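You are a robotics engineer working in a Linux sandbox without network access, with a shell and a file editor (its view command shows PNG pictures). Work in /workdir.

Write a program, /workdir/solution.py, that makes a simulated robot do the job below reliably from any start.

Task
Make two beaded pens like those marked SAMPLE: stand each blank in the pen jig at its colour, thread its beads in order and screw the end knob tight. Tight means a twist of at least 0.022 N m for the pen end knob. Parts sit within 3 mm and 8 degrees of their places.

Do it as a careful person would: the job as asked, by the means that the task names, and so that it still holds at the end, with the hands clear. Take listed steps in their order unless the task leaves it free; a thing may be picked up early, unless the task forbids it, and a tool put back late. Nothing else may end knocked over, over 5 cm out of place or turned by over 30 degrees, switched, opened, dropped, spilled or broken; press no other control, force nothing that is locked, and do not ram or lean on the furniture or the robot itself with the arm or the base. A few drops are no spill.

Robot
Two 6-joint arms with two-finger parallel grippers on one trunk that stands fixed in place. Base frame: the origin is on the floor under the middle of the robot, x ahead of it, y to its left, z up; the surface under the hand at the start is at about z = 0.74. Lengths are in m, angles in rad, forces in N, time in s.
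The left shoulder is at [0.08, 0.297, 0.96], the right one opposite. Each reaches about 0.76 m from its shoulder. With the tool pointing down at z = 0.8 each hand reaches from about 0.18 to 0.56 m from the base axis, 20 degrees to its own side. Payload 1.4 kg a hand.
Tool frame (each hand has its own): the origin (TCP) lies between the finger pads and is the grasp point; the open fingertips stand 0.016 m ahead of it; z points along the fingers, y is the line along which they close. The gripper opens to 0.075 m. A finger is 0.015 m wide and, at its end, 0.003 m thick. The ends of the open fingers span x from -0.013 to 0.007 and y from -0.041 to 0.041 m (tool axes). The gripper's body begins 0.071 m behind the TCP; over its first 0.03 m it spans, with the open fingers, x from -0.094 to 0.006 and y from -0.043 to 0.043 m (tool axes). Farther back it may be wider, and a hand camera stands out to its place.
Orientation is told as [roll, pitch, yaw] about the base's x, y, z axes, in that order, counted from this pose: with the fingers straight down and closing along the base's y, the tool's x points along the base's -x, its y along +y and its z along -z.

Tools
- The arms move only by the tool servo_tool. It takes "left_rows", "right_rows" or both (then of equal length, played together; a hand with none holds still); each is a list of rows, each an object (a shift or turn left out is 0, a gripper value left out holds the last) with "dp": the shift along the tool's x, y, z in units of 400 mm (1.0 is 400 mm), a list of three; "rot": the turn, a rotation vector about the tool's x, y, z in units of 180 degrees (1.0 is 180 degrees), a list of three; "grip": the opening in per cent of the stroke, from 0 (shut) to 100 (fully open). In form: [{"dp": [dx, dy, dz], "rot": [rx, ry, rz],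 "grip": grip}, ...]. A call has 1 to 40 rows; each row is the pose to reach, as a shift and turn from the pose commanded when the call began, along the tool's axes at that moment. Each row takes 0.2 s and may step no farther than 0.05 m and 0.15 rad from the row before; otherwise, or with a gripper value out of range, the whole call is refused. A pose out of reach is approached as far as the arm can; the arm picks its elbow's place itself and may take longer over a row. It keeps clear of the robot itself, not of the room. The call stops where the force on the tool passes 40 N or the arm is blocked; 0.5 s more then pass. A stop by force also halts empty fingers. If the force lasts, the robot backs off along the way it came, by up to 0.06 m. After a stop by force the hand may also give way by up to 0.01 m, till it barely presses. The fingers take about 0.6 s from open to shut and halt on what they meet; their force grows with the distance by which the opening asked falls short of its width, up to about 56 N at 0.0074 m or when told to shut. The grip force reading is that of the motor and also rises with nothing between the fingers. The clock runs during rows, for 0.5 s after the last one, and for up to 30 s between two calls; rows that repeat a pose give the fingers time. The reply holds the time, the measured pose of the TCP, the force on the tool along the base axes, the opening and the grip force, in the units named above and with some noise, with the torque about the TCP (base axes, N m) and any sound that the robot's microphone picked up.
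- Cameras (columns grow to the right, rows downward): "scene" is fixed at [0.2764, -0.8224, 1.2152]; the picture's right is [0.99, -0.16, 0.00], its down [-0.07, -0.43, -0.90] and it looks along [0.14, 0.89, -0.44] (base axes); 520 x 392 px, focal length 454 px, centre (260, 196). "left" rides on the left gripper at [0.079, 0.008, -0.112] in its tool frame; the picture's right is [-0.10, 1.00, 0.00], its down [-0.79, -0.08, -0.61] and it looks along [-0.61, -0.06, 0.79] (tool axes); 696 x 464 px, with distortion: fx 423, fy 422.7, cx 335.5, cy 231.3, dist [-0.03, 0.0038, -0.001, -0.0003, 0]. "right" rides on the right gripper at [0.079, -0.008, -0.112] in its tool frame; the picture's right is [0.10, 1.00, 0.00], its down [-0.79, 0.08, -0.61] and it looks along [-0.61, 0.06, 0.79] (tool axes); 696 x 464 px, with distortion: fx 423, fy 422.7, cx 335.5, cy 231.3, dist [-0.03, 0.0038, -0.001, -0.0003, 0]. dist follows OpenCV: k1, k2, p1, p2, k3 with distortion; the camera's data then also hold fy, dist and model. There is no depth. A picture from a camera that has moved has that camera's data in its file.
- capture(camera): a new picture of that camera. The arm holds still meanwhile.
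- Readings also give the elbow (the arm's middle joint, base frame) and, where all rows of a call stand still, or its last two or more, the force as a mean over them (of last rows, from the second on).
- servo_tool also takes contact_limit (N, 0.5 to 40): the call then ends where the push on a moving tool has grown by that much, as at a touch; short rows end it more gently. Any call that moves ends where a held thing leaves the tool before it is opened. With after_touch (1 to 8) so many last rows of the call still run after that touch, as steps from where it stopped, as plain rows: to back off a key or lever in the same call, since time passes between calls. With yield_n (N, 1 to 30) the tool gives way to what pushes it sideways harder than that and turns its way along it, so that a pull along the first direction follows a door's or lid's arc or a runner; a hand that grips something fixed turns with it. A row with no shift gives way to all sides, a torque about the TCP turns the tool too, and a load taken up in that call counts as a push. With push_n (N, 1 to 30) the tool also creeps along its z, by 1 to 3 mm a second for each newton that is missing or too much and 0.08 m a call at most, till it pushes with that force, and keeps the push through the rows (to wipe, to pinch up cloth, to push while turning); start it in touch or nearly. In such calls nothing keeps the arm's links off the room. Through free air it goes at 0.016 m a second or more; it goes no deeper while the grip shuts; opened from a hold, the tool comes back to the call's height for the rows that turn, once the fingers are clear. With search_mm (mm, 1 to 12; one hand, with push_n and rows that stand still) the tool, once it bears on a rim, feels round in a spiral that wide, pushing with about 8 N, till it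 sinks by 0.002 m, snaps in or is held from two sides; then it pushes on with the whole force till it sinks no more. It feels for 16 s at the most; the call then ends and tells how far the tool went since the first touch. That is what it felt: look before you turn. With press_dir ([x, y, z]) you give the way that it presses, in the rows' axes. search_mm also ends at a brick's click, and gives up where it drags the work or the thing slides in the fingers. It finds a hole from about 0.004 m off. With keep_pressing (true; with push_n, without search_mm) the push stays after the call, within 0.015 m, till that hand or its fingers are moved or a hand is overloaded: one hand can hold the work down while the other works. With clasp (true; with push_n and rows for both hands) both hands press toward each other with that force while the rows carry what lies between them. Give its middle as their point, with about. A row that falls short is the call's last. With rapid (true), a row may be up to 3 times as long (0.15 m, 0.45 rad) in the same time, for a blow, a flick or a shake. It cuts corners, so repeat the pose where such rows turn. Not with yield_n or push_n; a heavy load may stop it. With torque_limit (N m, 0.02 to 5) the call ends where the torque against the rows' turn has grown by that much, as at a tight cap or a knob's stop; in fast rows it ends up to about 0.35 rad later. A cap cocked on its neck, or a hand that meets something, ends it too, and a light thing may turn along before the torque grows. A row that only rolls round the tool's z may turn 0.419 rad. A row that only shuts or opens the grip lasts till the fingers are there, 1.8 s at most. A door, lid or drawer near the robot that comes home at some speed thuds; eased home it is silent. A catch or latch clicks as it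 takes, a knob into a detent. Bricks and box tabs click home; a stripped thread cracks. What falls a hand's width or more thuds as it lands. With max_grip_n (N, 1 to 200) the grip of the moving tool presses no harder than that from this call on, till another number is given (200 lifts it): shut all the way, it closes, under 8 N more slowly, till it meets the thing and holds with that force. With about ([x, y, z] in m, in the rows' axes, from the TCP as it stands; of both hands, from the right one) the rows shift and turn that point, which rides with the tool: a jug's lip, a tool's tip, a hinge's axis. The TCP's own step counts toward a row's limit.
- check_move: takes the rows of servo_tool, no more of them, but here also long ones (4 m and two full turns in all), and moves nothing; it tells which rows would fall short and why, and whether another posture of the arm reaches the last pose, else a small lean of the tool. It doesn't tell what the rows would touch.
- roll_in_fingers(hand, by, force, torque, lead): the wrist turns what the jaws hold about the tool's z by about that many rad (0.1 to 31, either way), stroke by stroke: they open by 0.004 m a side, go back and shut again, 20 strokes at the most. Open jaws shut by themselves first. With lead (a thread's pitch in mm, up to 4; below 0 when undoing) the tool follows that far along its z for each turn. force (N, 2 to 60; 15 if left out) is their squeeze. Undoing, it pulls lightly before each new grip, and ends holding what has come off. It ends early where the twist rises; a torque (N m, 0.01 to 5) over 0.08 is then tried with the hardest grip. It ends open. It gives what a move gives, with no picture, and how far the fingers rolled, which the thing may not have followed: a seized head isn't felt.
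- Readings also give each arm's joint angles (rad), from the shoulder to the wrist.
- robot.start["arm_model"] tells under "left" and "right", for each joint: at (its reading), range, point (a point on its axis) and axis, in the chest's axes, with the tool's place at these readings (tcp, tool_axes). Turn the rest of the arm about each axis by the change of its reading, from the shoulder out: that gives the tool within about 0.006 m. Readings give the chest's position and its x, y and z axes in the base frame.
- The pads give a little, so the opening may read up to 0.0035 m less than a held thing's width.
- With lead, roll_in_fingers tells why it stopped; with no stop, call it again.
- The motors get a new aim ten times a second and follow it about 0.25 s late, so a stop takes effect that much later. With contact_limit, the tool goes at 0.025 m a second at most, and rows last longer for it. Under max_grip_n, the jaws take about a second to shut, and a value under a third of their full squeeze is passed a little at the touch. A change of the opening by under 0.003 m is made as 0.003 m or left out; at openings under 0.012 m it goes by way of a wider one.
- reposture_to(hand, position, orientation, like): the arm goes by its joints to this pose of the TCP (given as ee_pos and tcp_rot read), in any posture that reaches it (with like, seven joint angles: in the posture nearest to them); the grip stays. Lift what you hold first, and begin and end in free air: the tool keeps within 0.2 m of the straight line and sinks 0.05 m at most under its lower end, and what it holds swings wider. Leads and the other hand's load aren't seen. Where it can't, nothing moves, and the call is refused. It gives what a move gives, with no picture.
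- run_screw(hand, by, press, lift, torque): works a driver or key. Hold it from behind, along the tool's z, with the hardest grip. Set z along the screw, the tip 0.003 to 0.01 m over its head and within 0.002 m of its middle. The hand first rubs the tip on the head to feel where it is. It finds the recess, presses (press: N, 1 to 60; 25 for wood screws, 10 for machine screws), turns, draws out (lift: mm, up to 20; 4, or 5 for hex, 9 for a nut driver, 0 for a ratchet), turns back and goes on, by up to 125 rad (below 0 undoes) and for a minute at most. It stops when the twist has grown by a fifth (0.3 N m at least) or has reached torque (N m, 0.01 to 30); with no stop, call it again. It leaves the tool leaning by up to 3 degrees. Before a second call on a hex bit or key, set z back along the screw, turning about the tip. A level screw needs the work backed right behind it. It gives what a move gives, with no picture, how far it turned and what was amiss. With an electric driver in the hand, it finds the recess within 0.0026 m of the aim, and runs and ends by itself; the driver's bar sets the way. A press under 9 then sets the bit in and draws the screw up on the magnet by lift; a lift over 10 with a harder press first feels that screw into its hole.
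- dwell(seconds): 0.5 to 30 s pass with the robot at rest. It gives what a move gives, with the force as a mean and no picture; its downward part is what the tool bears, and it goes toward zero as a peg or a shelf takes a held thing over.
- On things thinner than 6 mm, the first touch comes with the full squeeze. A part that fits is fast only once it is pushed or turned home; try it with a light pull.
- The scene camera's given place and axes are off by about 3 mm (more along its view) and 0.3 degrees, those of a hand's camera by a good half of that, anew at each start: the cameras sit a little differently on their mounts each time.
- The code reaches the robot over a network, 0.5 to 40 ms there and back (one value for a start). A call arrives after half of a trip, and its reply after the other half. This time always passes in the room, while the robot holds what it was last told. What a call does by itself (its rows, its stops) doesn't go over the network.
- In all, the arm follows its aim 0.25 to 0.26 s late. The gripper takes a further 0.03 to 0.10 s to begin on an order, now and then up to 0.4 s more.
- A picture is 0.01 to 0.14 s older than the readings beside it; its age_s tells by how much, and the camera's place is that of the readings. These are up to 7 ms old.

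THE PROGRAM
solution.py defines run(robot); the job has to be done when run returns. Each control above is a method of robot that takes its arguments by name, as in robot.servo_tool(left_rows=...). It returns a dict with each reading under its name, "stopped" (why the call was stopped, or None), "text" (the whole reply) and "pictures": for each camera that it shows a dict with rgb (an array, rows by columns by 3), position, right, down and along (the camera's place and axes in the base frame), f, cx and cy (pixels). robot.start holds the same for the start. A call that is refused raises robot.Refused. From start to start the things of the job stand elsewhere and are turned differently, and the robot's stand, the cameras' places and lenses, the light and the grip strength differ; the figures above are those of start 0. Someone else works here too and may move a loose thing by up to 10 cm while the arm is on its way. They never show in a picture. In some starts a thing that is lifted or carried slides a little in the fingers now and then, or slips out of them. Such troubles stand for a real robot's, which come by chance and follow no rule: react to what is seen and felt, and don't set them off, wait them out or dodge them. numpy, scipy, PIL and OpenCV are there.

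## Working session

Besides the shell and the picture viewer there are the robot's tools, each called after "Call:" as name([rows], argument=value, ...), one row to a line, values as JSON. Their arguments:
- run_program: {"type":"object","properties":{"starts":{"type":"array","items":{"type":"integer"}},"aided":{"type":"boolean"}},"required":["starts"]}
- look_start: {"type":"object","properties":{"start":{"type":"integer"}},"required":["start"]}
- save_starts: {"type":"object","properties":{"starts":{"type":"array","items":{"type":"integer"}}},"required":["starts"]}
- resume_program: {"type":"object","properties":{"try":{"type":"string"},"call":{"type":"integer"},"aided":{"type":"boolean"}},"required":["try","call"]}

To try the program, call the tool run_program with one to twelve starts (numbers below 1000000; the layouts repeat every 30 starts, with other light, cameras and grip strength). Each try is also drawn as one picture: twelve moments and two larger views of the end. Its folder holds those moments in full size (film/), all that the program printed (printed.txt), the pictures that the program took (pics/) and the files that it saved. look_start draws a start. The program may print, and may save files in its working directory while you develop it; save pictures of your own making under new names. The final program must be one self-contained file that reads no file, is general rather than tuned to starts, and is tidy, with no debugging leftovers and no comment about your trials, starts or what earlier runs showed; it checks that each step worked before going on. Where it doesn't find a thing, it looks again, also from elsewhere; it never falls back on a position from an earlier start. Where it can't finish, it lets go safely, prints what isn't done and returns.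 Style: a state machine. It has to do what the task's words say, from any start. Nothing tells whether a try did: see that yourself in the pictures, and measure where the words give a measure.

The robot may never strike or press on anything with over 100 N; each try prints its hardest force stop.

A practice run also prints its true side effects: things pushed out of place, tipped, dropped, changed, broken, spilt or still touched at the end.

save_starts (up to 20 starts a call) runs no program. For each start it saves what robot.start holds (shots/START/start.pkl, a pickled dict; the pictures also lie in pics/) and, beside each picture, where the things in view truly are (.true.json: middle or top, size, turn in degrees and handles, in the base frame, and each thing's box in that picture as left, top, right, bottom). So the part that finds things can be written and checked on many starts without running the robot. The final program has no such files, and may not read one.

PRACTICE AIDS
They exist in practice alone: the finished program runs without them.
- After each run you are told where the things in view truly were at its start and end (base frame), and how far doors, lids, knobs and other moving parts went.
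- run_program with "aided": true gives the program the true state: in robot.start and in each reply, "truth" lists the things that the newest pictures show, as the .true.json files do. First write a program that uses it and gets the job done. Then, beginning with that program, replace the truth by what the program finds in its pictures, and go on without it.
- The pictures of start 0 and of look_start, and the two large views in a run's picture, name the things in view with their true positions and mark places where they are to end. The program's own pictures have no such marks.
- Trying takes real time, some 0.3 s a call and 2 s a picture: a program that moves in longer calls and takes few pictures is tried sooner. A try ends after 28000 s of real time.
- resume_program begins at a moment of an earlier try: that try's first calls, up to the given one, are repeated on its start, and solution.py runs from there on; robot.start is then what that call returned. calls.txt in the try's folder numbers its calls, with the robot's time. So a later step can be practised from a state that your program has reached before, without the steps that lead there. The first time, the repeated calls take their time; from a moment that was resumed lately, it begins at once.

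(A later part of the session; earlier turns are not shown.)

```bash
cd /workdir; cat src/60_scene*
```

```text
# ---------------------------------------------------------------- what stands on the table

JIG_TOP, SAMPLE_TOP, HOLDER_TOP = TABLE + 0.05, TABLE + 0.045, TABLE + 0.04
FELT, RIM = TABLE + 0.008, TABLE + 0.012
STANDING = TABLE + 0.055        # the height of a standing blank's origin
TIP = STANDING + BLANK_TIP      # the height of the rod's tip
STACK = 0.07                    # the beads of one pen
CELL = 2 * MM
GRID = np.moveaxis(np.mgrid[0.17:0.8:CELL, -0.62:0.5:CELL], 0, -1)
ANY_WAY = Rotation.random(700, random_state=0).as_matrix()


@dataclass(eq=False)
class Part:
    kind: Kind
    pose: Pose
    quality: float = 0.0
    checked: bool = False       # a hand has had a close look at it

    @property
    def axis(self):
        return self.pose.R[:, 2]

    @property
    def claim(self):
        """Which of two fits at one place to believe; a knob is so plain that a bead would fit as one too."""
        return self.quality - 0.25 * (self.kind is KNOB)

    @property
    def upright(self):
        return abs(self.axis[2]) > math.cos(12 * DEG)

    @property
    def solids(self):
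        body = Solid.around(self.pose.apply(self.kind.points))
        if self.kind.blank:
            return [body, Solid.around(self.pose.apply(lathe((1.5, BLANK_FOOT / MM), (1.5, BLANK_TIP / MM))))]
        if not self.kind.square and abs(self.axis[2]) > 0.99:
            return [Solid(body.x, body.y, body.low, body.high, self.kind.radius)]
        return [body]


def mosaic(views, z, solids=()):
    """The median of what the pictures show at one height, as hue, saturation and brightness on the grid."""
    points = np.dstack([GRID, np.full(GRID.shape[:2], z)])
    layers = []
    for view in views:
        colour = view.table_colour()
        exposure = 1 if colour is None else 100 / np.mean(colour * view.gain)
        image = view.balanced() * np.float32(exposure)
        image[view.cover(5) | view.mask([solid.corners for solid in solids], 2)] = np.nan
        pixels, sight = view.project(points), points - view.camera.p
        layers.append(sample(image, pixels))
        layers[-1][~view.inside(pixels) | (norm(sight) > 0.52) | (unit(sight)[..., 2] > -0.45)
                   | (sight @ view.camera.R[:, 2] < 0.05)] = np.nan
    layers = np.sort(layers, 0)
    count = np.isfinite(layers).sum(0, keepdims=True)
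    return to_hsv(np.nan_to_num(np.take_along_axis(layers, count // 2, 0)[0]))


def peaks(response, count, least):
    """The grid places of the highest local maxima."""
    tops = np.argwhere((response == cv2.dilate(response, np.ones((7, 7)))) & (response > least))
    return [GRID[tuple(top)] for top in sorted(tops, key=lambda top: -response[tuple(top)])[:count]]


def blobs(image, sigma=2.6):
    """High at bright spots, but not along bright lines."""
    across, down = slopes(blur(image, sigma))
    (xx, xy), (_, yy) = slopes(across), slopes(down)
    return -4 * sigma ** 2 * ((xx + yy) / 2 + np.hypot((xx - yy) / 2, xy))


def evened(hsv):
    """A mosaic with the shading of the table taken out."""
    usual = cv2.medianBlur(np.uint8(np.where(hsv[..., 2] > 0, hsv[..., 2], 100).clip(0, 255)), 21)
    return hsv * np.dstack([np.ones(usual.shape + (2,)), 100 / np.clip(usual, 50, 125)])


def cell_at(place):
    return tuple(np.clip(np.round((place[:2] - GRID[0, 0]) / CELL).astype(int), 0, np.array(GRID.shape[:2]) - 1))


def footprint(solids, grow):
    mask = np.zeros(GRID.shape[:2], np.uint8)
    for solid in solids:
        corners = (dataclasses.replace(solid, radius=solid.radius + grow).corners[:, :2] - GRID[0, 0]) / CELL
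        cv2.fillConvexPoly(mask, cv2.convexHull(np.int32(np.round(corners[:, ::-1]))), 1)
    return mask > 0


def patches_of(kind, point, views, solids=(), most=5, margin=0.012):
    """Evidence from the nearest pictures in which the point is in plain view."""
    patches = []
    for view in sorted(views, key=lambda view: norm(view.camera.p - point)):
        pixel = view.project(point)
        if view.camera.local(point)[2] > 0.05 and view.inside(pixel, 8) and len(patches) < most:
            hidden = view.cover(2) | view.mask([s.corners for s in solids if s.may_hide(point, view.camera.p)], 2)
            if not hidden[int(pixel[1]), int(pixel[0])]:
                patches.append(Patch(view, Pose(point, np.eye(3)), kind, hidden, margin))
    return patches


def stub(blank):
    """What shows of a standing blank's barrel, about the blank's own origin."""
    return Kind(blank.name, blank.colour, lathe((6, 0), (6, 35)), bores=(), cut=(-1,))


def scatter(point, reach, step, turns=(0,)):
    offsets = np.arange(-reach, reach + step / 2, step)
    return [Pose(point + [dx, dy, 0], rot_z(turn)) for dx in offsets for dy in offsets for turn in turns]


def fit_upright(kind, point, views, solids=(), reach=0.006, turns=(0,)):
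    """Fit an upright thing whose height is known."""
    patches = patches_of(kind, point, views, solids, margin=reach + 0.008)
    if not patches:
        return Fit(Pose(point, np.eye(3)), 0.0, 0.0, 0.0)
    return fit_pose(patches, scatter(point, reach, reach / 3, turns), np.diag([reach / 3, reach / 3, MM]),
                    (0, 0, 0.06 * (len(turns) > 1)), lambda p, R: 0.02 * ((p[:, 2] - point[2]) / MM) ** 2)


class Scene:
    """The jig, the samples, the loose things and how far each pen has got."""

    def __init__(self):
        self.holes = {}         # the mouth of each colour's hole in the jig
        self.samples = {}       # the origin of each colour's sample pen
        self.fixtures = []
        self.holder = []
        self.boards = []
        self.clutter = []
        self.parts = []
        self.pens = {}          # what is threaded on each blank that stands in the jig

    def on_axis(self, name, z):
        return np.r_[self.holes[name][:2], z]

    def progress(self, name):
        """How many parts a pen bears; -1 before its blank stands."""
        return len(self.pens[name]) if name in self.pens else -1

    def stack_top(self, name, count=None):
        """The height up to which a pen is filled by its first so many parts."""
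        return STANDING + BLANK_COLLAR + sum(kind.height for kind in self.pens[name][:count])

    def pen_solids(self, name):
        x, y, _ = self.holes[name]
        collar, top = self.stack_top(name, 0), self.stack_top(name) + 0.004 * (KNOB in self.pens[name])
        solids = [Solid(x, y, TABLE, collar, 0.008), Solid(x, y, TABLE, TIP, 0.004)]
        return solids + [Solid(x, y, collar, top, 0.013)] * bool(self.pens[name])

    def tall_solids(self, without=None):
        return (self.fixtures + self.holder + [s for name in self.pens if name != without for s in self.pen_solids(name)]
                + [s for part in self.parts if part.kind.blank and part is not without for s in part.solids])

    def space(self, without=None):
        """Everything that the arms have to keep clear of, but for one part or the pen of one colour."""
        solids = self.tall_solids(without) + self.clutter
        solids += [s for part in self.parts if not part.kind.blank and part is not without for s in part.solids]
        for board in self.boards:
            solids.append(dataclasses.replace(board, high=FELT))
            for sign in (-1, 1):
                end, side = board.frame.apply(sign * (board.halves - 2 * MM) * np.eye(3)[:2])
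                solids += [Solid(*end[:2], TABLE, RIM, 0, 4 * MM, board.width, board.yaw),
                           Solid(*side[:2], TABLE, RIM, 0, board.length, 4 * MM, board.yaw)]
        return Space(solids)

    def supports(self, point):
        """The heights on which a thing at this place may rest."""
        for board in self.boards:
            inside = (board.halves - abs(board.frame.local(point)))[:2].min()
            if inside > -0.008:
                return np.array([FELT] if inside > 0.014 else [TABLE, FELT, RIM])
        return np.array([TABLE])

    def find_fixtures(self, views):
        """The jig and the block of samples each bear a pink and a teal ring, the one on wood, the other on white."""
        top = mosaic(views, (JIG_TOP + SAMPLE_TOP) / 2)
        distance = norm(np.moveaxis(np.mgrid[-10:11, -10:11], 0, -1)) * CELL
        ring, land = abs(distance - 0.0105) < 0.003, distance > 0.016
        template = np.float32(ring / ring.sum() - 0.5 * land / land.sum())
        pinks, teals = (peaks(cv2.filter2D(kind.colour.likeness(top), -1, template), 8, 0.12) for kind in RINGS.values())
        pairs = [(a, b) for a in pinks for b in teals if abs(norm(a - b) - 0.07) < 0.012]
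        saturation = blur(top[..., 1], 3)
        jigs, samples = [], []
        for pair in pairs:
            if saturation[cell_at(np.mean(pair, 0))] > 0.17:
                jigs.append([fit_upright(kind, np.r_[place, JIG_TOP], views) for kind, place in zip(RINGS.values(), pair)])
            else:
                samples.append([fit_upright(stub(kind), np.r_[place, STANDING - JIG_TOP + SAMPLE_TOP], views, reach=0.012)
                                for kind, place in zip(BLANKS.values(), pair)])
        if not jigs or not samples:
            raise Setback('the jig or the samples are not in view')
        rings, pens = (max(options, key=lambda fits: min(fit.quality for fit in fits)) for options in (jigs, samples))
        if min(fit.quality for fit in rings + pens) < 0.5:
            raise Setback('the jig or the samples are not seen clearly')
        self.holes = {name: np.r_[fit.pose.p[:2], JIG_TOP] for name, fit in zip(BLANKS, rings)}
        self.samples = {name: fit.pose.p for name, fit in zip(BLANKS, pens)}
        self.fixtures = [Solid(x, y, TABLE, TABLE + 0.185, 0.012) for x, y, _ in self.samples.values()]
        for (a, b), high in ((self.holes.values(), JIG_TOP), (self.samples.values(), SAMPLE_TOP)):
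            x, y, _ = (a + b) / 2
            self.fixtures += [Solid(x, y, TABLE, high, 0, 0.13, 0.06, heading(a - b)),
                              Solid(x, y, TABLE, TABLE + 0.003, 0, 0.17, 0.02, heading(a - b))]

    def read_sample(self, name, views):
        """The row of beads, from the collar up, that best explains a sample pen; each picture may be a little off in height."""
        collar = self.samples[name] + BLANK_COLLAR * UP
        full, slack = round(STACK / MM), 6
        worth = {}
        for kind in BEADS:
            centres = collar + (np.arange(-slack, full + slack) * MM + kind.height / 2)[:, None] * UP
            patches = patches_of(kind, collar + STACK / 2 * UP, views, most=6, margin=0.042)
            worth[kind] = round(kind.height / MM), np.array([patch.colouring(centres) for patch in patches])
        if len(patches) < 2:
            raise Setback(f'the {name} sample is not in view')

        def rows(beads, height, total):
            if height == full:
                yield total.max(1).mean() / full - 0.02 * len(beads), beads
            for kind, (step, table) in worth.items():
                if height + step <= full:
                    yield from rows(beads + [kind], height + step, total + step * table[:, height:height + 2 * slack + 1])

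        merit, beads = max(rows([], 0, 0), key=lambda row: row[0])
        if merit < 0.25:
            raise Setback(f'the {name} sample is not seen clearly')
        return beads

    def find_loose(self, views):
        """Make the list of loose things anew."""
        self.holder, self.boards, self.clutter, self.parts = [], [], [], []
        self.find_holder(views)
        self.find_lying_blanks(views)
        low = mosaic(views, RIM, self.tall_solids())
        self.find_boards(BOARD.colour.likeness(low), views)
        layers = [evened(layer) for layer in (low, mosaic(views, TABLE + 0.006, self.tall_solids()))]
        found = []
        for kind in BEADS + [KNOB]:
            response = np.max([blobs(kind.colour.likeness(layer)) for layer in layers], 0)
            for place in peaks(response, 18 if kind in (GOLD, KNOB) else 10, 0.18):
                found.append(self.locate(kind, np.r_[place, self.supports(np.r_[place, 0])[0] + kind.height / 2], views))
        for part in sorted(filter(None, found), key=lambda part: -part.claim):
            if all(norm(part.pose.p - other.pose.p) > 0.012 for other in self.parts):
                self.parts.append(part)
        known = footprint(self.tall_solids() + self.boards + [s for part in self.parts for s in part.solids], 0.008)
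        odd = (low[..., 2] > 0) & ~known & ((low[..., 1] > 0.25) | (abs(low[..., 2] - 105) > 60))
        odd = cv2.morphologyEx(cv2.morphologyEx(np.uint8(odd), cv2.MORPH_CLOSE, np.ones((3, 3))), cv2.MORPH_OPEN, np.ones((4, 4)))
        labels, count = ndimage.label(odd)
        for label in range(1, count + 1):
            solid = Solid.around(np.c_[GRID[labels == label], np.full((labels == label).sum(), TABLE)])
            solid.high += 0.026 if min(solid.length, solid.width) < 0.045 else 0.15
            self.clutter.append(solid)

    def find_holder(self, views):
        wood = WOOD.likeness(mosaic(views, HOLDER_TOP)) * ~footprint(self.fixtures, 0.008)
        for place in peaks(blur(wood, 10), 1, 0.45):
            holder = fit_upright(HOLDER, np.r_[place, HOLDER_TOP - HOLDER.height / 2], views, self.tall_solids(),
                                 0.021, np.arange(0, 180, 9) * DEG).pose
            self.holder = [Solid(*holder.p[:2], TABLE, HOLDER_TOP, 0, *HOLDER.size[:2], heading(holder.R[:, 0]))]
            for kind in (kind for name, kind in BLANKS.items() if name not in self.pens):
                fits = [fit_upright(stub(kind), np.r_[holder.apply([x, 0, 0])[:2], STANDING - MM], views, reach=0.009)
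                        for x in (-0.03, 0.03)]
                best = max(fits, key=lambda fit: fit.quality)
                if best.quality > 0.7:
                    self.parts.append(Part(kind, best.pose, best.quality))

    def find_lying_blanks(self, views):
        for name, kind in BLANKS.items():
            if name not in self.pens and all(part.kind is not kind for part in self.parts):
                places = peaks(blur(kind.colour.likeness(mosaic(views, FELT, self.tall_solids())), 7), 4, 0.1)
                found = [self.locate_blank(Part(kind, Pose(np.r_[place, FELT], rot_y(90 * DEG))), views) for place in places]
                self.parts += sorted(filter(None, found), key=lambda part: part.quality)[-1:]

    def find_boards(self, wood, views):
        offsets = np.moveaxis(np.mgrid[-56:57, -56:57], 0, -1) * CELL
        turns = np.arange(0, 180, 2) * DEG
        responses = []
        for turn in turns:
            inside = (BOARD.size[:2] / 2 - abs(offsets @ rot_z(turn)[:2, :2])).min(-1)
            rim, felt = abs(inside - 2 * MM) < 3 * MM, inside > 8 * MM
            responses.append(cv2.filter2D(wood, -1, np.float32(rim / rim.sum() - felt / felt.sum()), borderType=cv2.BORDER_CONSTANT))
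        for place in peaks(np.max(responses, 0), 6, 0.41):
            if all(norm(place - [board.x, board.y]) > 0.09 for board in self.boards):
                turn = turns[np.argmax([response[cell_at(place)] for response in responses])]
                fit = fit_upright(BOARD, np.r_[place, RIM - BOARD.height / 2], views, self.tall_solids(), 0.003,
                                  (turn - DEG, turn + DEG))
                self.boards.append(Solid(*fit.pose.p[:2], TABLE, RIM, 0, *BOARD.size[:2], heading(fit.pose.R[:, 0])))

    def locate(self, kind, point, views):
        """The part of this kind that rests near a point, however it lies; None if the pictures show none."""
        patches = patches_of(kind, point, views, self.tall_solids())
        if not patches:
            return None
        supports = self.supports(point)

        def doubt(positions, rotations):
            lowest = positions[:, 2] + (rotations[:, 2] @ kind.points.T).min(1)
            return (0.012 * (abs(lowest[:, None] - supports).min(1) / MM) ** 2
                    + (0.2 if len(supports) == 1 else 0.08) * kind.unsteadiness(rotations))

        def resting(place, R):
            return [Pose(np.r_[place[:2], support - (kind.points @ R[2]).min()], R) for support in supports]

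        turns = np.arange(0, 180, 15) * DEG if kind.square else (0,)
        guesses = [pose for guess in scatter(point, 0.005, 0.0025, turns) for pose in resting(guess.p, guess.R)]
        best = forgiving(patches, fit_pose(patches, guesses, 1.5 * MM * np.eye(3), (0, 0, 0.12 * kind.square), doubt))
        if best.quality < 0.4:
            return None
        guesses = [pose for R in ANY_WAY[::len(supports)] for pose in resting(best.pose.p, R)]
        turn = (0.15, 0.15, 0.15 * kind.square)
        tilted = forgiving(patches, fit_pose(patches, guesses, 1.5 * MM * np.eye(3), turn, doubt, 12, 8))
        if tilted.score > best.score + 0.09 and not Part(kind, tilted.pose).upright:
            best = tilted
        quality = best.quality * min(1.0, 0.55 + 0.25 * best.seen * len(patches))
        return Part(kind, best.pose, quality) if quality > (0.45 if kind is KNOB else 0.7) else None

    def locate_blank(self, guess, views):
        """The blank that stands or lies near a guess; the rod tells which way a lying one points."""
        kind, point = guess.kind, guess.pose.p
        if guess.upright:
            fit = fit_upright(stub(kind), point, views, reach=0.009)
            return Part(kind, fit.pose, fit.quality) if fit.quality > 0.7 else None
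        solids = self.tall_solids(guess)
        patches = patches_of(kind, point, views, solids, margin=0.024)
        if not patches:
            return None
        guesses = [Pose(pose.p, pose.R @ rot_y(90 * DEG)) for pose in scatter(point, 0.016, 0.004, np.arange(0, 180, 10) * DEG)]
        fit = forgiving(patches, fit_pose(patches, guesses, 2 * MM * np.eye(3), (0.08, 0.08, 0), rounds=12,
                                          doubt=lambda p, R: 0.003 * ((p[:, 2] - FELT) / MM) ** 2 + R[:, 2, 2] ** 2))

        def rod_shows(pose):
            patches = patches_of(ROD, pose.apply(ROD_MIDDLE), views, solids)
            pose = Pose(pose.apply(ROD_MIDDLE), pose.R)
            return track(patches, pose, 0.003, (0.03, 0.03, 0)).score if patches else 0.0

        pose = max(fit.pose, Pose(fit.pose.p, fit.pose.R @ rot_x(math.pi)), key=rod_shows)
        return Part(kind, pose, fit.quality) if fit.quality > 0.8 else None

    def shows_part(self, name, index, views):
        """Whether the pictures show a pen's part, or at -1 its barrel, where it belongs; None if they do not show that place."""
        if index < 0:
            kind, point = stub(BLANKS[name]), self.on_axis(name, STANDING)
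        else:
            kind = self.pens[name][index]
            point = self.on_axis(name, self.stack_top(name, index) + kind.height / 2 + 0.003 * (kind is KNOB))
        patches = patches_of(kind, point, views, self.tall_solids(name))
        if not patches:
            return None
        turns = (0, 0, 1.0 * kind.square)
        return bool(forgiving(patches, track(patches, Pose(point, np.eye(3)), 0.006, turns, 0.1)).quality > kind.least)
```

```bash
cd /workdir; cat src/70_plan* src/75_look*
```

```text
# ---------------------------------------------------------------- planning

PITCHES = np.arange(20, 101, 5) * DEG       # at which the fingers can bring a part to the jig
BLANK_HOLDS = (0.023, 0.062, 0.09)          # on the barrel, and on the rod if that is out of reach
YAW_STEP = 7 * DEG
BACK_OFF = 0.04


def holding(point, R):
    return Pose(point - R @ GRIP, R)


def ahead(R):
    """The level direction in which a tool with these axes faces."""
    return unit(np.cross(R[:, 1], UP))


def headings(hand, pitch, points, space, gap, theirs):
    """The headings from which a hand can bring its grip to these points and back off from the last, each with its merit."""
    radial = heading(points[0] - hand.base)
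    found = {}
    for turn in np.arange(-15, 16) * YAW_STEP:
        R = attitude(radial + turn, pitch)
        joints = [hand.joints_for(holding(point, R), 0.1) for point in points]
        if all(q is not None for q in joints):
            spheres = hand.spheres(joints[-1], gap)
            room = min(space.clearance(np.vstack([spheres, spheres - np.r_[BACK_OFF * ahead(R), 0]])),
                       separation(spheres, theirs) - 0.006)
            if room > 0.005:
                found[radial + turn] = (25 * min(room, 0.02) + 2 * min(0.4, *map(hand.freedom, joints))
                                        - 2 * hand.strain(joints[-1]) - 0.3 * abs(turn))
    return found


def headings_from(hand, pose, centre, space, theirs):
    """The steps of a clockwise turn of the tool about an upright axis, as far as it is free, to a third of a turn."""
    turns = []
    for turn in -np.arange(1, 18) * YAW_STEP:
        q = hand.joints_for(pose.turned(rot_z(turn), centre), 0.07)
        if q is None or min(space.clearance(hand.spheres(q, 0.03)), separation(hand.spheres(q, 0.03), theirs)) < 0.003:
            break
        turns.append(turn)
    if not turns:
        raise Setback(f'the {hand.name} hand has no room to turn')
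    return turns


def longest_stroke(yaws):
    """The first and the last heading of the longest clockwise run, of at most a third of a turn."""
    runs = [(first, last) for i, last in enumerate(yaws) for steps, first in enumerate(yaws[i:i + 18])
            if first - last < (steps + 0.5) * YAW_STEP]
    return max(runs, key=lambda run: run[0] - run[1] - 0.01 * abs(sum(run) / 2 - np.mean(yaws)), default=(0, 0))


@dataclass
class Grasp:
    hand: Hand
    pose: Pose                  # of the tool, measured from the part's origin along the base axes
    width: float
    end: int                    # the end of the part that goes first
    delivery: np.ndarray        # the tool's axes at the jig; None where the part has to be set down first
    gap: float = FULL_GAP
    slack: float = 0.0          # the room around the open fingers


class Planner:
    """Chooses hands and poses that reach and keep clear of everything."""

    def __init__(self, rig, scene):
        self.rig, self.scene = rig, scene

    def resting(self, hand):
        other = self.rig.other(hand)
        return other.spheres(other.rest, FULL_GAP)

    def delivery(self, hand, pitch, name, kind, hold):
        """The merit of the best way to bring a part to its pen at this pitch, and the tool's axes; None if there is none."""
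        low = STANDING + hold if kind.blank else TIP + kind.height / 2 - (0.004 if kind is KNOB else 0.02)
        points = [self.scene.on_axis(name, low + rise) for rise in (0.075 if kind.blank else 0.045, 0)]
        space = self.scene.space(name) if kind.blank else Space(self.scene.tall_solids(name))
        found = headings(hand, pitch, points, space, 0.036, self.resting(hand))
        if not found:
            return None
        if kind is not KNOB:
            yaw = max(found, key=found.get)
            return found[yaw], attitude(yaw, pitch)
        first, last = longest_stroke(list(found))
        return (min(first - last, 1.6) + 0.3 * found[first], attitude(first, pitch)) if first - last > 0.9 else None

    def facing(self, hand, held, name):
        """The tool's axes for bringing a part, as it is held, to its pen; None if it has to be grasped anew."""
        x, y, z = held.axis
        pitch = math.atan2(-x, -z)
        if abs(y) > 0.25 or not PITCHES[0] - 0.1 < pitch < PITCHES[-1] + 0.1:
            return None
        best = self.delivery(hand, pitch, name, held.kind, held.pose.local(GRIP)[2])

    @staticmethod
    def closing_axes(part):
        """The directions across the bore along which the fingers can close on a part."""
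        if part.kind.square:
            axes = [sign * part.pose.R[:, i] for i in (0, 1) for sign in (-1, 1)]
        else:
            flat = unit(np.cross(part.axis, UP + [1e-3, 0, 0]))
            axes = [rot_exp(turn * part.axis) @ flat for turn in np.arange(0, 360, 10) * DEG]
        return [axis for axis in axes if abs(axis[2]) < 0.45]

    def direct_options(self, part, name):
        """Grasps with which the part can go straight to its pen, each with its merit."""
        deliveries = {}
        for y, end, pitch in itertools.product(self.closing_axes(part), part.kind.bores or (-1,), PITCHES):
            up = -end * part.axis
            R = np.array([np.cross(y, up), y, up]).T @ attitude(0, pitch)
            for hand, hold in itertools.product(self.rig.hands, BLANK_HOLDS if part.kind.blank else (0,)):
                option = self.option(hand, part, R, hold, end)
                if option:
                    key = hand, pitch, name, part.kind, hold
                    if key not in deliveries:
                        deliveries[key] = self.delivery(*key)
                    if deliveries[key]:
                        yield option[0] + deliveries[key][0], dataclasses.replace(option[1], delivery=deliveries[key][1])

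    def any_options(self, part):
        """All grasps that may lift the part, each with its merit."""
        axes = self.closing_axes(part)
        if part.kind.points is BALL:
            axes = [rot_z(turn)[:, 1] for turn in np.arange(0, 360, 15) * DEG]
        elif abs(part.axis[2]) < 0.6 and not part.kind.blank:
            axes += [part.axis, -part.axis]
        for y, pitch, hand in itertools.product(axes, np.arange(-30, 61, 5) * DEG, self.rig.hands):
            forward = unit(np.cross(y, UP))
            option = self.option(hand, part, np.array([forward, y, np.cross(forward, y)]).T @ attitude(0, pitch), 0, -1)
            if option:
                yield option

    def option(self, hand, part, R, hold, end):
        """A grasp and its merit, if it is within reach."""
        pose = holding(hold * part.axis, R)
        q = hand.solve(pose.shifted(part.pose.p)) if R[2, 2] < -0.15 else None
        if q is None or hand.freedom(q) < 0.08:
            return None
        if part.kind.blank and pose.local(BLANK_TIP * part.axis)[2] < -0.05:
            return None
        on_rod = hold > BLANK_COLLAR
        width = 0.003 if on_rod else np.ptp(part.kind.points @ part.pose.R.T @ R[:, 1])
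        pitch = math.atan2(R[:, 2] @ ahead(R), -R[2, 2])
        merit = (2 * min(hand.freedom(q), 0.35) - 2 * hand.strain(q) - 2 * abs(R[2, 1]) - 15 * hold
                 - 0.5 * abs(pitch - (1.0 if part.kind.blank and part.upright else 0.45))
                 - 0.15 * abs(wrap(heading(ahead(R)) - heading(part.pose.p - hand.base))))
        return merit, Grasp(hand, pose, width, end, None)

    def fit_in(self, grasp, part, space, slack, stretch):
        """The grasp, raised or drawn back till the open fingers have slack all round; None if they would lose their hold first."""
        hand, R = grasp.hand, grasp.pose.R
        corners = part.kind.points @ part.pose.R.T
        reach = corners @ R[:, 1]
        most = 2 * MM if part.kind.blank and part.upright else corners[reach > reach.max() - 0.5 * MM, 2].max() + stretch
        gap = grasp.width + 2 * slack + (0.016 if part.kind.blank else 0.004)
        floor = self.scene.supports(part.pose.p)
        lowest = part.pose.p[2] + corners[:, 2].min()
        origin = part.pose.p + UP * (0 if part.kind.blank else floor[np.argmin(abs(floor - lowest))] - lowest)
        joints = [hand.joints_for(grasp.pose.shifted(origin + rise * UP), 0.06) for rise in (0, lift_of(part))]
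        if any(q is None for q in joints):
            return None
        spheres = hand.spheres(joints[0], gap)
        spheres[:, 3] += 4 * MM * (spheres[:, 3] > 0.0095)
        if separation(spheres, self.resting(hand)) < 0.02:
            return None
        spheres = spheres[(space.distances(spheres).min(1) < 0.008) | (spheres[:, 2] - spheres[:, 3] < TABLE + 0.002)]
        shaken = np.vstack([spheres + np.r_[slack * rot_z(turn) @ ahead(R), 0] for turn in np.arange(4) * 90 * DEG])
        for back in (0, 2 * MM, 4 * MM) if grasp.delivery is None else (0,):
            for rise in np.arange(4 * MM if part.kind.square else MM, most + 1e-6, 0.8 * MM):
                shift = rise * UP - back * ahead(R)
                if ((most - stretch) * UP - shift) @ R[:, 2] > stretch:
                    break
                if not len(shaken) or space.clearance(shaken + np.r_[shift, 0]) > 0.4 * MM:
                    return dataclasses.replace(grasp, pose=grasp.pose.shifted(shift), gap=gap, slack=slack)
        return None

    def in_sight(self, grasp, part):
        eye = (grasp.pose @ grasp.hand.mount).p + 0.02 * UP
        beam = np.c_[part.pose.p + np.linspace(0.2, 0.9, 15)[:, None] * eye, np.full(15, 0.004)]
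        return Space(self.scene.tall_solids(part)).clearance(beam, False) > 0

    def grasp(self, part, name, direct_only=False):
        """The best grasp of a part; a roomy one that needs a second grasp is preferred to a very tight direct one."""
        space = self.scene.space(part)
        ranked = {}
        for direct, slack, stretch in ((1, 5, 3), (1, 3, 3), (0, 4, 3), (1, 1.5, 4.5), (0, 1.5, 4.5), (1, 0.3, 6), (0, 0.3, 6)):
            if not direct and (direct_only or part.kind.blank and part.upright):
                continue
            if direct not in ranked:
                options = self.direct_options(part, name) if direct else self.any_options(part)
                ranked[direct] = [grasp for _, grasp in
                                  sorted(options, key=lambda option: -option[0] - 0.8 * self.in_sight(option[1], part))]
            for grasp in ranked[direct]:
                grasp = self.fit_in(grasp, part, space, slack * MM, stretch * MM)
                if grasp:
                    return grasp
        return None

    def hemmed_in(self, part, name, recipes):
        """Whether the finished pens would leave the fingers too little room for a part, and less than there is now."""
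        if min(norm(level(part.pose.p - hole)) for hole in self.scene.holes.values()) > 0.2:
            return False
        finished = copy.copy(self.scene)
        finished.pens = {name: recipe[:-1] for name, recipe in recipes.items()}
        later = Planner(self.rig, finished).grasp(part, name)
        if later and later.slack > 2 * MM:
            return False
        now = self.grasp(part, name)
        return bool(now) and (not later or later.slack < now.slack)

    def set_down(self, hand, held, name):
        """A tool pose that rests the held part on a free spot, if possible so that it can go to its pen from there."""
        space = self.scene.space()
        spots = np.array([(x, y, TABLE + 0.002, 0) for x in np.arange(0.27, 0.46, 0.015) for y in np.arange(-0.2, 0.21, 0.02)])
        worth = np.minimum(space.distances(spots).min(1), 0.06) - 0.15 * norm(spots[:, :2] - [0.35, 0])
        tool = hand.pose
        part = tool @ held.pose
        ups = [UP] + [sign * part.R[:, i] for sign in (-1, 1) for i in ((0, 1, 2) if held.kind.square else (2,))]
        if held.kind.blank:
            ups = [unit(np.cross(part.R[:, 2], np.cross(part.R[:, 2], tool.R[:, 2])))]
        options = []
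        for up in ups:
            for spot, turn in itertools.product(spots[np.argsort(-worth)[:30:6], :2], np.arange(0, 360, 20) * DEG):
                R = rot_z(turn) @ swing(up, UP) @ part.R
                placed = Part(held.kind, Pose(np.r_[spot, TABLE - (held.kind.points @ R[2]).min()], R))
                pose = placed.pose @ held.pose.inverse()
                joints = [hand.joints_for(pose.shifted(rise * UP), 0.1) for rise in (0.004, 0.06)]
                if all(q is not None for q in joints):
                    spheres = hand.spheres(joints[0], 0.04, loaded=True)
                    room = min(space.clearance(spheres, False), separation(spheres, self.resting(hand)) - 0.02)
                    drop = max(0.0, -Space().clearance(hand.spheres(joints[0], 0.04)))
                    if room > 0.006 and drop < 0.012:
                        merit = (placed.upright - 2 * held.kind.unsteadiness(R[None])[0] + 20 * min(room, 0.03)
                                 + min(hand.freedom(joints[0]), 0.4) - 400 * drop)
                        options.append((merit, pose.shifted(drop * UP), placed))
        if not options:
            raise Setback(f'no free spot for the {held.kind.name}')
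        options.sort(key=lambda option: -option[0])
        good = (option for option in options[:36:3] if self.grasp(option[2], name, direct_only=True))
        return next(good, options[0])[1:]

    def screwing(self, name):
        """The hand that turns the knob, its pitch and stroke, and the pose in which the other holds the barrel."""
        space = Space(self.scene.tall_solids(name))
        knob = [self.scene.on_axis(name, TIP + rise) for rise in (0.035, 0.002)]
        barrel = self.scene.on_axis(name, JIG_TOP + 0.0145)
        options = []
        for worker, pitch in itertools.product(self.rig.hands, np.array([62, 66, 70]) * DEG):
            holder = self.rig.other(worker)
            holds = headings(holder, pitch, [barrel], self.scene.space(name), 0.036, self.resting(holder))
            for yaw in sorted(holds, key=holds.get)[::-1][:8:2]:
                hold = holding(barrel - 0.0035 * ahead(attitude(yaw, pitch)), attitude(yaw, pitch))
                q = holder.joints_for(hold)
                if q is None:
                    continue
                for slope in np.array([25, 35, 45, 60]) * DEG:
                    yaws = headings(worker, slope, knob, space, 0.03, holder.spheres(q, 0.034))
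                    first, last = longest_stroke([own for own in yaws if (own - yaw) * holder.side > 25 * DEG])
                    merit = first - last + 0.5 * holds[yaw] + 5 * pitch - 0.4 * abs(slope - 0.6)
                    options.append((merit, worker, slope, first, last, hold))
        options = [option for option in options if option[3] - option[4] > 0.5]
        if not options:
            raise Setback(f'no room to screw the {name} pen tight')
        return max(options, key=lambda option: option[0])[1:]


def lift_of(part):
    """How far a part is raised to get it clear of its place."""
    return 0.075 if part.kind.blank else 0.05

# ---------------------------------------------------------------- close looks

NO_TURN = np.eye(3)
SIDEWAYS = np.diag([1.0, 1.0, 0.0])


def across(view, point):
    """The two directions in which a picture shows a point move, as columns."""
    return swing(UP, point - view.camera.p) @ SIDEWAYS


def far_finger(view, tool):
    return 1 if tool.local(view.camera.p)[1] < 0 else -1


def register(view, hand, outline):
    """Shift a watching camera till the model of a hand's fingertips covers them. False if they do not show."""
    tool, gap = view.tools[hand.name]
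    hidden = view.cover(2, but=[(hand.name, -1), (hand.name, 1)])
    patches = [Patch(view, tool, Kind('fingertip', BLACK, finger_corners(gap, sign, 0, 2), bores=(), cut=(-1,)),
                     hidden | view.mask([outline] * (sign == far_finger(view, tool)), 4), 0.014) for sign in (-1, 1)]
    fit = track(patches, tool, 0.01, trust=0.06, free=across(view, tool.p))
    view.shift(tool.p - fit.pose.p)
    return fit.score > 0.25


def follow_held(part, hand, views):
    """Fit a part that a hand holds; its pose is given, and corrected, in the tool's axes.

    The hand's own picture comes first and fixes the line on which the part lies. A watching camera tells
    its place on that line, and is shifted by what is left over, so that it measures from the part itself."""
    tool, kind, own = hand.pose, part.kind, views[0]
    pose = tool @ part.pose
    front, side = (dataclasses.replace(kind, colour=colour) if kind.colour is WHITE else kind for colour in (ANY_COLOUR, Contrast))

    def refit(patch, pose, reach, trust):
        """Fit what one picture shows: a shift across its sight line and, of a blank, the lean about that line."""
        spin = heading(patch.frame.R[:, 2] @ pose.R) * kind.blank
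        return track([patch], Pose(pose.p, pose.R @ rot_z(spin)), reach, (0.05 * kind.blank, 0, 0), trust, patch.frame.R @ SIDEWAYS)

    patches = [Patch(own, pose, front, own.cover(1), 0.011)]
    fit = refit(patches[0], pose, 0.005, 0.15)
    pose = fit.pose
    for view in views[1:]:
        hidden = view.cover(1, but=[(hand.name, far_finger(view, tool))])
        flat, ray = across(view, pose.p), unit(pose.p - own.camera.p)
        seen = refit(Patch(view, pose, side, hidden, 0.011), pose, 0.006, 0.08).pose
        pose = pose.turned(swing(pose.R[:, 2], seen.R[:, 2]), tool.apply(GRIP))
        offset, slant = flat @ flat.T @ (seen.p - pose.p), flat @ flat.T @ ray
        slide = offset @ slant / (slant @ slant + 0.1)
        slide *= 0.6 * (norm(offset - slide * slant) < 0.0012)
        pose = pose.shifted(slide * ray)
        view.shift(slide * slant - offset)
        patches.append(Patch(view, pose, side, hidden, 0.011))
        pose = track(patches, pose, 0.001, trust=0.5).pose
    part.pose = tool.inverse() @ pose
    return fit


def squared_up(kind, pose):
    """A part's pose in tool axes once the pads have shut on it and turned it flat against them."""
    if kind.points is BALL:
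        return pose.shifted([0, -pose.p[1], 0])
    closing = pose.R[1]
    kept = np.eye(3)[abs(closing).argmax()] if kind.square or abs(closing[2]) > 0.7 else np.array([1, 1, 0])
    grip = pose.local(GRIP)[2] * UP * kind.blank
    pose = pose.turned(swing(pose.R @ (closing * kept), [0, 1, 0]), pose.apply(grip))
    return pose.shifted([0, -pose.apply(grip)[1], 0])


def share_in_view(outline, finger, sight):
    """How much of a held part shows beside the finger in front of it, seen along a sight line."""
    part, cover = (cv2.convexHull(np.float32(points @ swing(UP, sight)[:, :2] / MM)) for points in (outline, finger))
    return 1 - cv2.intersectConvexConvex(part, cover)[0] / cv2.contourArea(part)


def follow_loose(part, views, solids):
    """Fit a resting part again from the pictures of the hand that comes for it; the nearest has the last word."""
    standing = part.kind.blank and part.upright
    kind = stub(part.kind) if standing else part.kind
    patches = patches_of(kind, part.pose.p, views, solids, margin=0.014)
    if not patches:
        raise Setback(f'the {kind.name} is hidden')
    tilt = 0 if part.upright else 0.08
    fit = track(patches, part.pose, 0.008, (tilt, tilt, 0.08 * kind.square), 0.12)
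    near = track(patches[:1], fit.pose, 0.006, trust=0.15, free=patches[0].frame.R @ SIDEWAYS)
    if max(fit.quality, near.quality) < kind.least:
        raise Setback(f'the {kind.name} is no longer where it was')
    return near.pose


def lowered(kind, drop):
    """A kind of part about an origin that lies so far above its middle."""
    return dataclasses.replace(kind, points=kind.points - drop * UP, bores=())


def rod_marks(beads, free):
    """What shows of a pen near the rod's tip, as kinds with their origin at that tip."""
    marks = [Kind('rod', BRASS, lathe((1.5, -length / MM), (1.5, 0)), bores=(), cut=(-1,)) for length in (min(free, 0.03), 0.005)]
    return marks + [lowered(kind, free + kind.height / 2) for kind in beads[-1:] if free < 0.012]


def find_marks(marks, point, views, in_front=(), free=np.eye(3), reach=0.007):
    """Fit upright shapes that share one origin near a point; in_front are the corners of what may hide them."""
    prior = Pose(point, NO_TURN)
    patches = []
    for view in views:
        hidden = view.cover(1) | view.mask(in_front, 2)
        patches += [Patch(view, prior, kind, hidden, max(reach, 0.007) + 0.004) for kind in marks]
    return track(patches, prior, reach, trust=0.0006 / reach, free=free)
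```

```bash
cd /workdir; sed -n 1,300p src/80_job*
```

```text
# ---------------------------------------------------------------- the job

PATIENCE = 5            # setbacks of one step before its pen is given up
HOVER = 0.0035
SQUEEZE = 18.0
TWIST = 0.045           # N m at which a stroke on the knob ends; tight is 0.022
THREAD_PITCH = 0.5 * MM


class State(enum.Enum):
    SURVEY = 'survey'
    CHOOSE = 'choose'
    INSPECT = 'inspect'
    PICK = 'pick'
    SET_DOWN = 'set_down'
    STAND = 'stand'
    THREAD = 'thread'
    START_KNOB = 'start_knob'
    TIGHTEN = 'tighten'
    RECOVER = 'recover'
    FINISH = 'finish'
    DONE = 'done'


class Job:
    """The state machine. Each state is a method that returns the next state or raises a Setback."""

    def __init__(self, robot):
        self.rig = Rig(robot)
        self.scene = Scene()
        self.planner = Planner(self.rig, self.scene)
        self.state = State.SURVEY
        self.recipes = {}       # what each sample bears, from the collar up
        self.tight = set()
        self.setbacks = collections.Counter()
        self.step = None        # the pen in work, and how many parts it has; -1 before its blank stands
        self.part = None        # the loose part that is to be picked
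        self.hand = None
        self.held = None        # the part in that hand: its pose in tool axes, the end that goes first at -z
        self.facing = None      # the tool's axes for bringing it to the jig
        self.exits = {}         # the shift that takes a hand out of a narrow place
        self.tours = 0
        self.errands = []       # parts that have to be moved away from the jig while it is empty, each with its step
        self.retried = False    # the held part has had its second go at the jig

    def advance(self):
        try:
            self.state = getattr(self, self.state.value)()
        except (Setback, self.rig.robot.Refused) as trouble:
            print(f'{self.state.value}: {trouble}')
            self.setbacks[self.step] += 1
            hopeless = self.setbacks[self.step] > PATIENCE + 2 or self.setbacks[None] >= PATIENCE
            self.state = State.DONE if self.state is State.FINISH else State.FINISH if hopeless else State.RECOVER

    # ------------------------------------------------------------ states

    def survey(self):
        """Look the table over with both hands; the first time, also calibrate and read the samples."""
        rig, scene = self.rig, self.scene
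        views = self.tour()
        if not self.recipes:
            calibrate(rig.hands, views)
            scene.find_fixtures(views)
        scene.find_loose(views)
        if not self.recipes:
            self.recipes = {name: scene.read_sample(name, self.look_at(origin + 0.075 * UP, (10, 22), (0.2, 0.25, 0.3)) + views)
                            + [KNOB] for name, origin in scene.samples.items()}
        steps = {kind: (name, recipe.index(kind)) for name, recipe in self.recipes.items() for kind in recipe}
        self.errands = [(part, steps[part.kind]) for part in scene.parts
                        if not scene.pens and part.kind in steps and self.setbacks[steps[part.kind]] < 2
                        and self.planner.hemmed_in(part, steps[part.kind][0], self.recipes)]
        return State.CHOOSE

    def choose(self):
        """After the errands both blanks come first, then all beads, then the knobs."""
        self.part = None
        if self.errands:
            self.part, self.step = self.errands.pop()
            return State.INSPECT
        steps = [(name, self.scene.progress(name)) for name in BLANKS if name not in self.tight]
        steps = [step for step in steps if self.setbacks[step] < PATIENCE]
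        if not steps:
            return State.FINISH

        def urgency(step):
            left = len(self.recipes[step[0]]) - step[1]
            return step[1] >= 0, left <= 1, self.setbacks[step], left

        self.step = min(steps, key=urgency)
        return State.TIGHTEN if self.step[1] == len(self.recipes[self.step[0]]) else State.INSPECT

    def inspect(self):
        """Look closely at the likeliest part till one proves to be of the wanted kind."""
        scene, kind = self.scene, self.wanted
        group = next((group for group in LOOKALIKES if kind in group), (kind,))
        guesses = [part for part in scene.parts if part.kind is kind or part.kind in group and not part.checked]
        if not guesses:
            raise Setback(f'no {kind.name} is in view')
        guess = max(guesses, key=lambda part: (part.kind is kind, part is self.part, part.quality))
        focus, views = guess.pose.p + 0.02 * UP * (kind.blank and guess.upright), []
        for count in (2, 4):
            views = self.look_at(focus, (40, 28, 55, 70, 82), (0.17, 0.2, 0.24, 0.3), count, views)
            fits = [scene.locate_blank(guess, views)] if kind.blank else [scene.locate(k, guess.pose.p, views) for k in group]
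            found = sorted(filter(None, fits), key=lambda part: -part.claim - 0.1 * (part.kind is guess.kind))
            if found and found[0].upright and all(rival.claim < found[0].claim - 0.2 for rival in found[1:]):
                break
        scene.parts.remove(guess)
        if not found:
            if guess.quality > 1.0:
                raise Setback(f'the {guess.kind.name} is no longer where it was')
            return State.INSPECT
        self.part = found[0]
        self.part.checked = True
        scene.parts.append(self.part)
        return State.PICK if self.part.kind is kind else State.INSPECT

    def pick(self):
        rig, scene, part = self.rig, self.scene, self.part
        grasp = self.planner.grasp(part, self.name)
        if grasp is None:
            raise Setback(f'the fingers cannot get at the {part.kind.name}')
        hand = self.hand = grasp.hand
        self.park(rig.other(hand))
        hold = Pose(np.zeros(3), part.pose.R).inverse() @ grasp.pose
        standing = part.kind.blank and part.upright
        entry = 0.025 * UP - 0.05 * ahead(grasp.pose.R) if standing else 0.05 * UP
        self.go(hand, (part.pose @ hold).shifted(entry), grasp.gap)
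        views = [rig.look(hand.name)]
        solids = scene.tall_solids(part)
        self.exits[hand] = entry
        rig.settle(hand, (follow_loose(part, views, solids) @ hold).shifted(0.022 * UP), 0.0015, 0.008, 1)
        views.append(rig.look(hand.name))
        part.pose = follow_loose(part, views, solids)
        for _ in range(3):
            rig.settle(hand, part.pose @ hold, 0.0008, 0.012, 4)
            views.append(rig.look(hand.name))
            aimed, part.pose = part.pose, follow_loose(part, views, solids)
            if norm(part.pose.p - aimed.p) < 0.002:
                break
        rig.grip(hand, 0, max_grip_n=SQUEEZE)
        if abs(hand.gap + MM - grasp.width) > 0.003:
            rig.grip(hand, grasp.gap)
            raise Setback(f'the fingers did not close on the {part.kind.name} as expected')
        scene.parts.remove(part)
        seat = squared_up(part.kind, hand.pose.inverse() @ part.pose)
        self.take(Part(part.kind, Pose(seat.p, seat.R @ rot_x(math.pi * (grasp.end > 0)))))
        self.exits[hand] = lift_of(part) * UP
        self.withdraw(hand)
        self.retried = False
        self.check_hold([rig.look(hand.name)])
        return self.onward()

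    def set_down(self):
        """Rest the held part on the table, to be grasped anew."""
        rig, hand = self.rig, self.hand
        pose, placed = self.planner.set_down(hand, self.held, self.name)
        self.park(rig.other(hand))
        self.go(hand, pose.shifted(0.04 * UP))
        rig.settle(hand, pose.shifted(0.007 * UP), 0.002, tries=2)
        self.exits[hand] = 0.05 * UP
        rig.glide(hand, hand.aim.shifted(-0.009 * UP), step=0.002)
        self.let_go()
        self.scene.parts.append(placed)
        self.setbacks[self.step] += 0.5
        return State.CHOOSE

    def stand(self):
        """Stand the held blank in the jig."""
        rig, scene, hand, name = self.rig, self.scene, self.hand, self.name
        hole = scene.holes[name]
        depth = JIG_TOP - STANDING - BLANK_FOOT
        posts = self.bring(hole, depth, hole + 0.035 * UP, (25, 38))
        for height in (0.01, 0.007, 0.007):
            rig.settle(hand, self.hover(hole, height), 0.001, tries=4)
            for view in self.watch(posts)[1:]:
                hole = find_marks([RINGS[name]], scene.holes[name], [view], [self.outline], across(view, hole)).pose.p
            if norm((self.foot - hole)[:2]) < 0.002 and angle_between(hand.pose.R @ self.held.axis, UP) < 2.5 * DEG:
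                break
        self.exits[hand] = 0.07 * UP
        rig.glide(hand, hand.aim.shifted((hole[2] - self.foot[2] - depth - 0.003) * UP), step=0.004, contact_limit=8)
        if hole[2] - self.foot[2] < depth - 0.015:
            raise Setback(f'the {name} blank did not go into the jig')
        scene.pens[name] = []
        self.exits[hand] = -BACK_OFF * ahead(self.facing) + 0.01 * UP
        self.let_go()
        return self.check_pen()

    def thread(self):
        """Put the held bead on the rod, take it well down and let it slide the rest of the way."""
        hand, beads = self.hand, self.scene.pens[self.name]
        tip = self.put_on(0.0075, 0.004)
        self.exits[hand] = 0.05 * UP
        self.rig.glide(hand, hand.aim.shifted((tip[2] - self.foot[2] - self.descent) * UP), step=0.004)
        beads.append(self.held.kind)
        self.exits[hand] = -BACK_OFF * ahead(self.facing) + 0.01 * UP
        self.let_go()
        return self.check_pen()

    def start_knob(self):
        """Set the held knob on the rod and turn it till the thread bites, which a light pull proves."""
        rig, scene, hand, name = self.rig, self.scene, self.hand, self.name
        self.put_on(0.0055, 0.0)
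        self.park(rig.other(hand))
        centre = (hand.pose @ self.held.pose).p
        yaws = headings_from(hand, hand.aim, centre, Space(scene.tall_solids(name)), self.planner.resting(hand))
        rig.send({hand: [hand.joints_for(hand.aim.turned(rot_z(yaw), centre), 0) for yaw in yaws]})
        seated, top = hand.aim, scene.pens[name][-1]
        below = hand.pose.local(find_marks([top], centre - (0.012 + top.height / 2) * UP, [rig.look(hand.name)], [self.outline]).pose.p)
        low = hand.pose.p[2]
        for _ in range(8):
            if hand.pose.p[2] < low + 0.006:
                rig.glide(hand, hand.aim.shifted(0.004 * UP), step=0.002)
        view = rig.look(hand.name)
        rise = hand.pose.p[2] - low
        left = find_marks([top], hand.pose.apply(below) - rise / 2 * UP, [view], [self.outline], np.diag([0.3, 0.3, 1.0])).pose.p
        if hand.pose.apply(below)[2] - left[2] > rise / 2:
            self.setbacks[self.step] += 1
            self.withdraw(hand)
            if self.setbacks[self.step] < PATIENCE:
                return State.START_KNOB
            raise Setback('the knob does not take the thread')
        rig.glide(hand, seated, step=0.002)
        scene.pens[name].append(KNOB)
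        self.exits[hand] = 0.035 * UP
        self.let_go()
        return State.CHOOSE

    def tighten(self):
        """One hand holds the barrel while the other turns the knob, stroke by stroke, till the twist ends two strokes."""
        rig, scene, name = self.rig, self.scene, self.name
        hand, pitch, first, last, hold = self.planner.screwing(name)
        self.park(hand)
        self.hold_barrel(rig.other(hand), hold)
        top = scene.pens[name][-2]
        marks = [lowered(top, 0.011 + top.height / 2), KNOB]
        centre = scene.on_axis(name, scene.stack_top(name, -1) + 0.011)

        def arc(start, end, rise):
            yaws = np.linspace(start, end, math.ceil(abs(end - start) / YAW_STEP) + 1)
            return [hand.joints_for(holding(centre + rise * UP, attitude(yaw, pitch)), 0) for yaw in yaws]

        def allowed(end):
            """The end of the stroke, drawn in to where the robot still lets the arms come."""
            paths = [arc(middle, end, rise) for rise in (0, 0.03)]
            count = min(rig.playable(hand, path) for path in paths)
            return end if count == len(paths[0]) else middle + (end - middle) * max(count - 2, 0) / (len(paths[0]) - 1)

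        middle = (first + last) / 2
        self.go(hand, holding(centre + 0.03 * UP, attitude(middle, pitch)), 0.028)
        self.exits[hand] = 0.035 * UP
        first, last = allowed(first), allowed(last)
        if first - last < 0.4:
            raise Setback(f'no room to turn the knob of the {name} pen')
        views = []
        for start, end in ((middle, last), (last, first)):
            rig.send({hand: arc(start, end, 0.03) + arc(end, end, 0.02)})
            views.append(rig.look(hand.name))
        fit = find_marks(marks, centre, views)
        if fit.quality < 0.5:
            raise Setback(f'the knob of the {name} pen is not seen')
        centre, yaw, turned, stops = fit.pose.p, first, 0.0, 0
        while stops < 2:
            if turned > 24 * math.pi or rig.other(hand).gap < BLANKS[name].radius:
                raise Setback(f'the knob of the {name} pen does not get tight')
            rig.send({hand: arc(yaw, first, 0.005) + arc(first, first, 0.003) + arc(first, first, 0.001)})
            rig.grip(hand, 0, max_grip_n=SQUEEZE)
            if abs(hand.gap + 0.5 * MM - 2 * KNOB.radius) > 0.002:
                rig.grip(hand, 0.028)
                raise Setback(f'the fingers did not close on the knob of the {name} pen')
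            stopped = rig.send({hand: arc(first, last, 0.001)[1:]}, torque_limit=TWIST)
            yaw = first + wrap(heading(ahead(hand.aim.R)) - first)
            rig.grip(hand, 0.028)
            turned += max(first - yaw, 0.5)
            stops = stops + 1 if stopped and 'torque' in stopped and first - yaw < 0.7 * (first - last) else 0
        self.withdraw(hand)
        self.park(hand)
        rig.grip(rig.other(hand), 0.04)
        self.tight.add(name)
        return State.CHOOSE

    def recover(self):
        """Get the hands free, see what the pen in work still bears, and look the table over again."""
        rig = self.rig
        if self.held and self.hand.gap < 0.002:
            self.take(None)
        for hand in rig.hands:
            if not (self.held and hand is self.hand) and hand.gap < 0.022:
                rig.grip(hand, 0.034)
        for hand in rig.hands:
            self.withdraw(hand)
        if self.held:
            spent, self.retried = self.retried, self.setbacks[self.step] > 2 or not self.held.kind.blank
            return State.SET_DOWN if spent else self.onward()
        if self.step and self.name in self.scene.pens:
            self.take_stock()
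        return State.SURVEY

    def finish(self):
        for hand in self.rig.hands:
```

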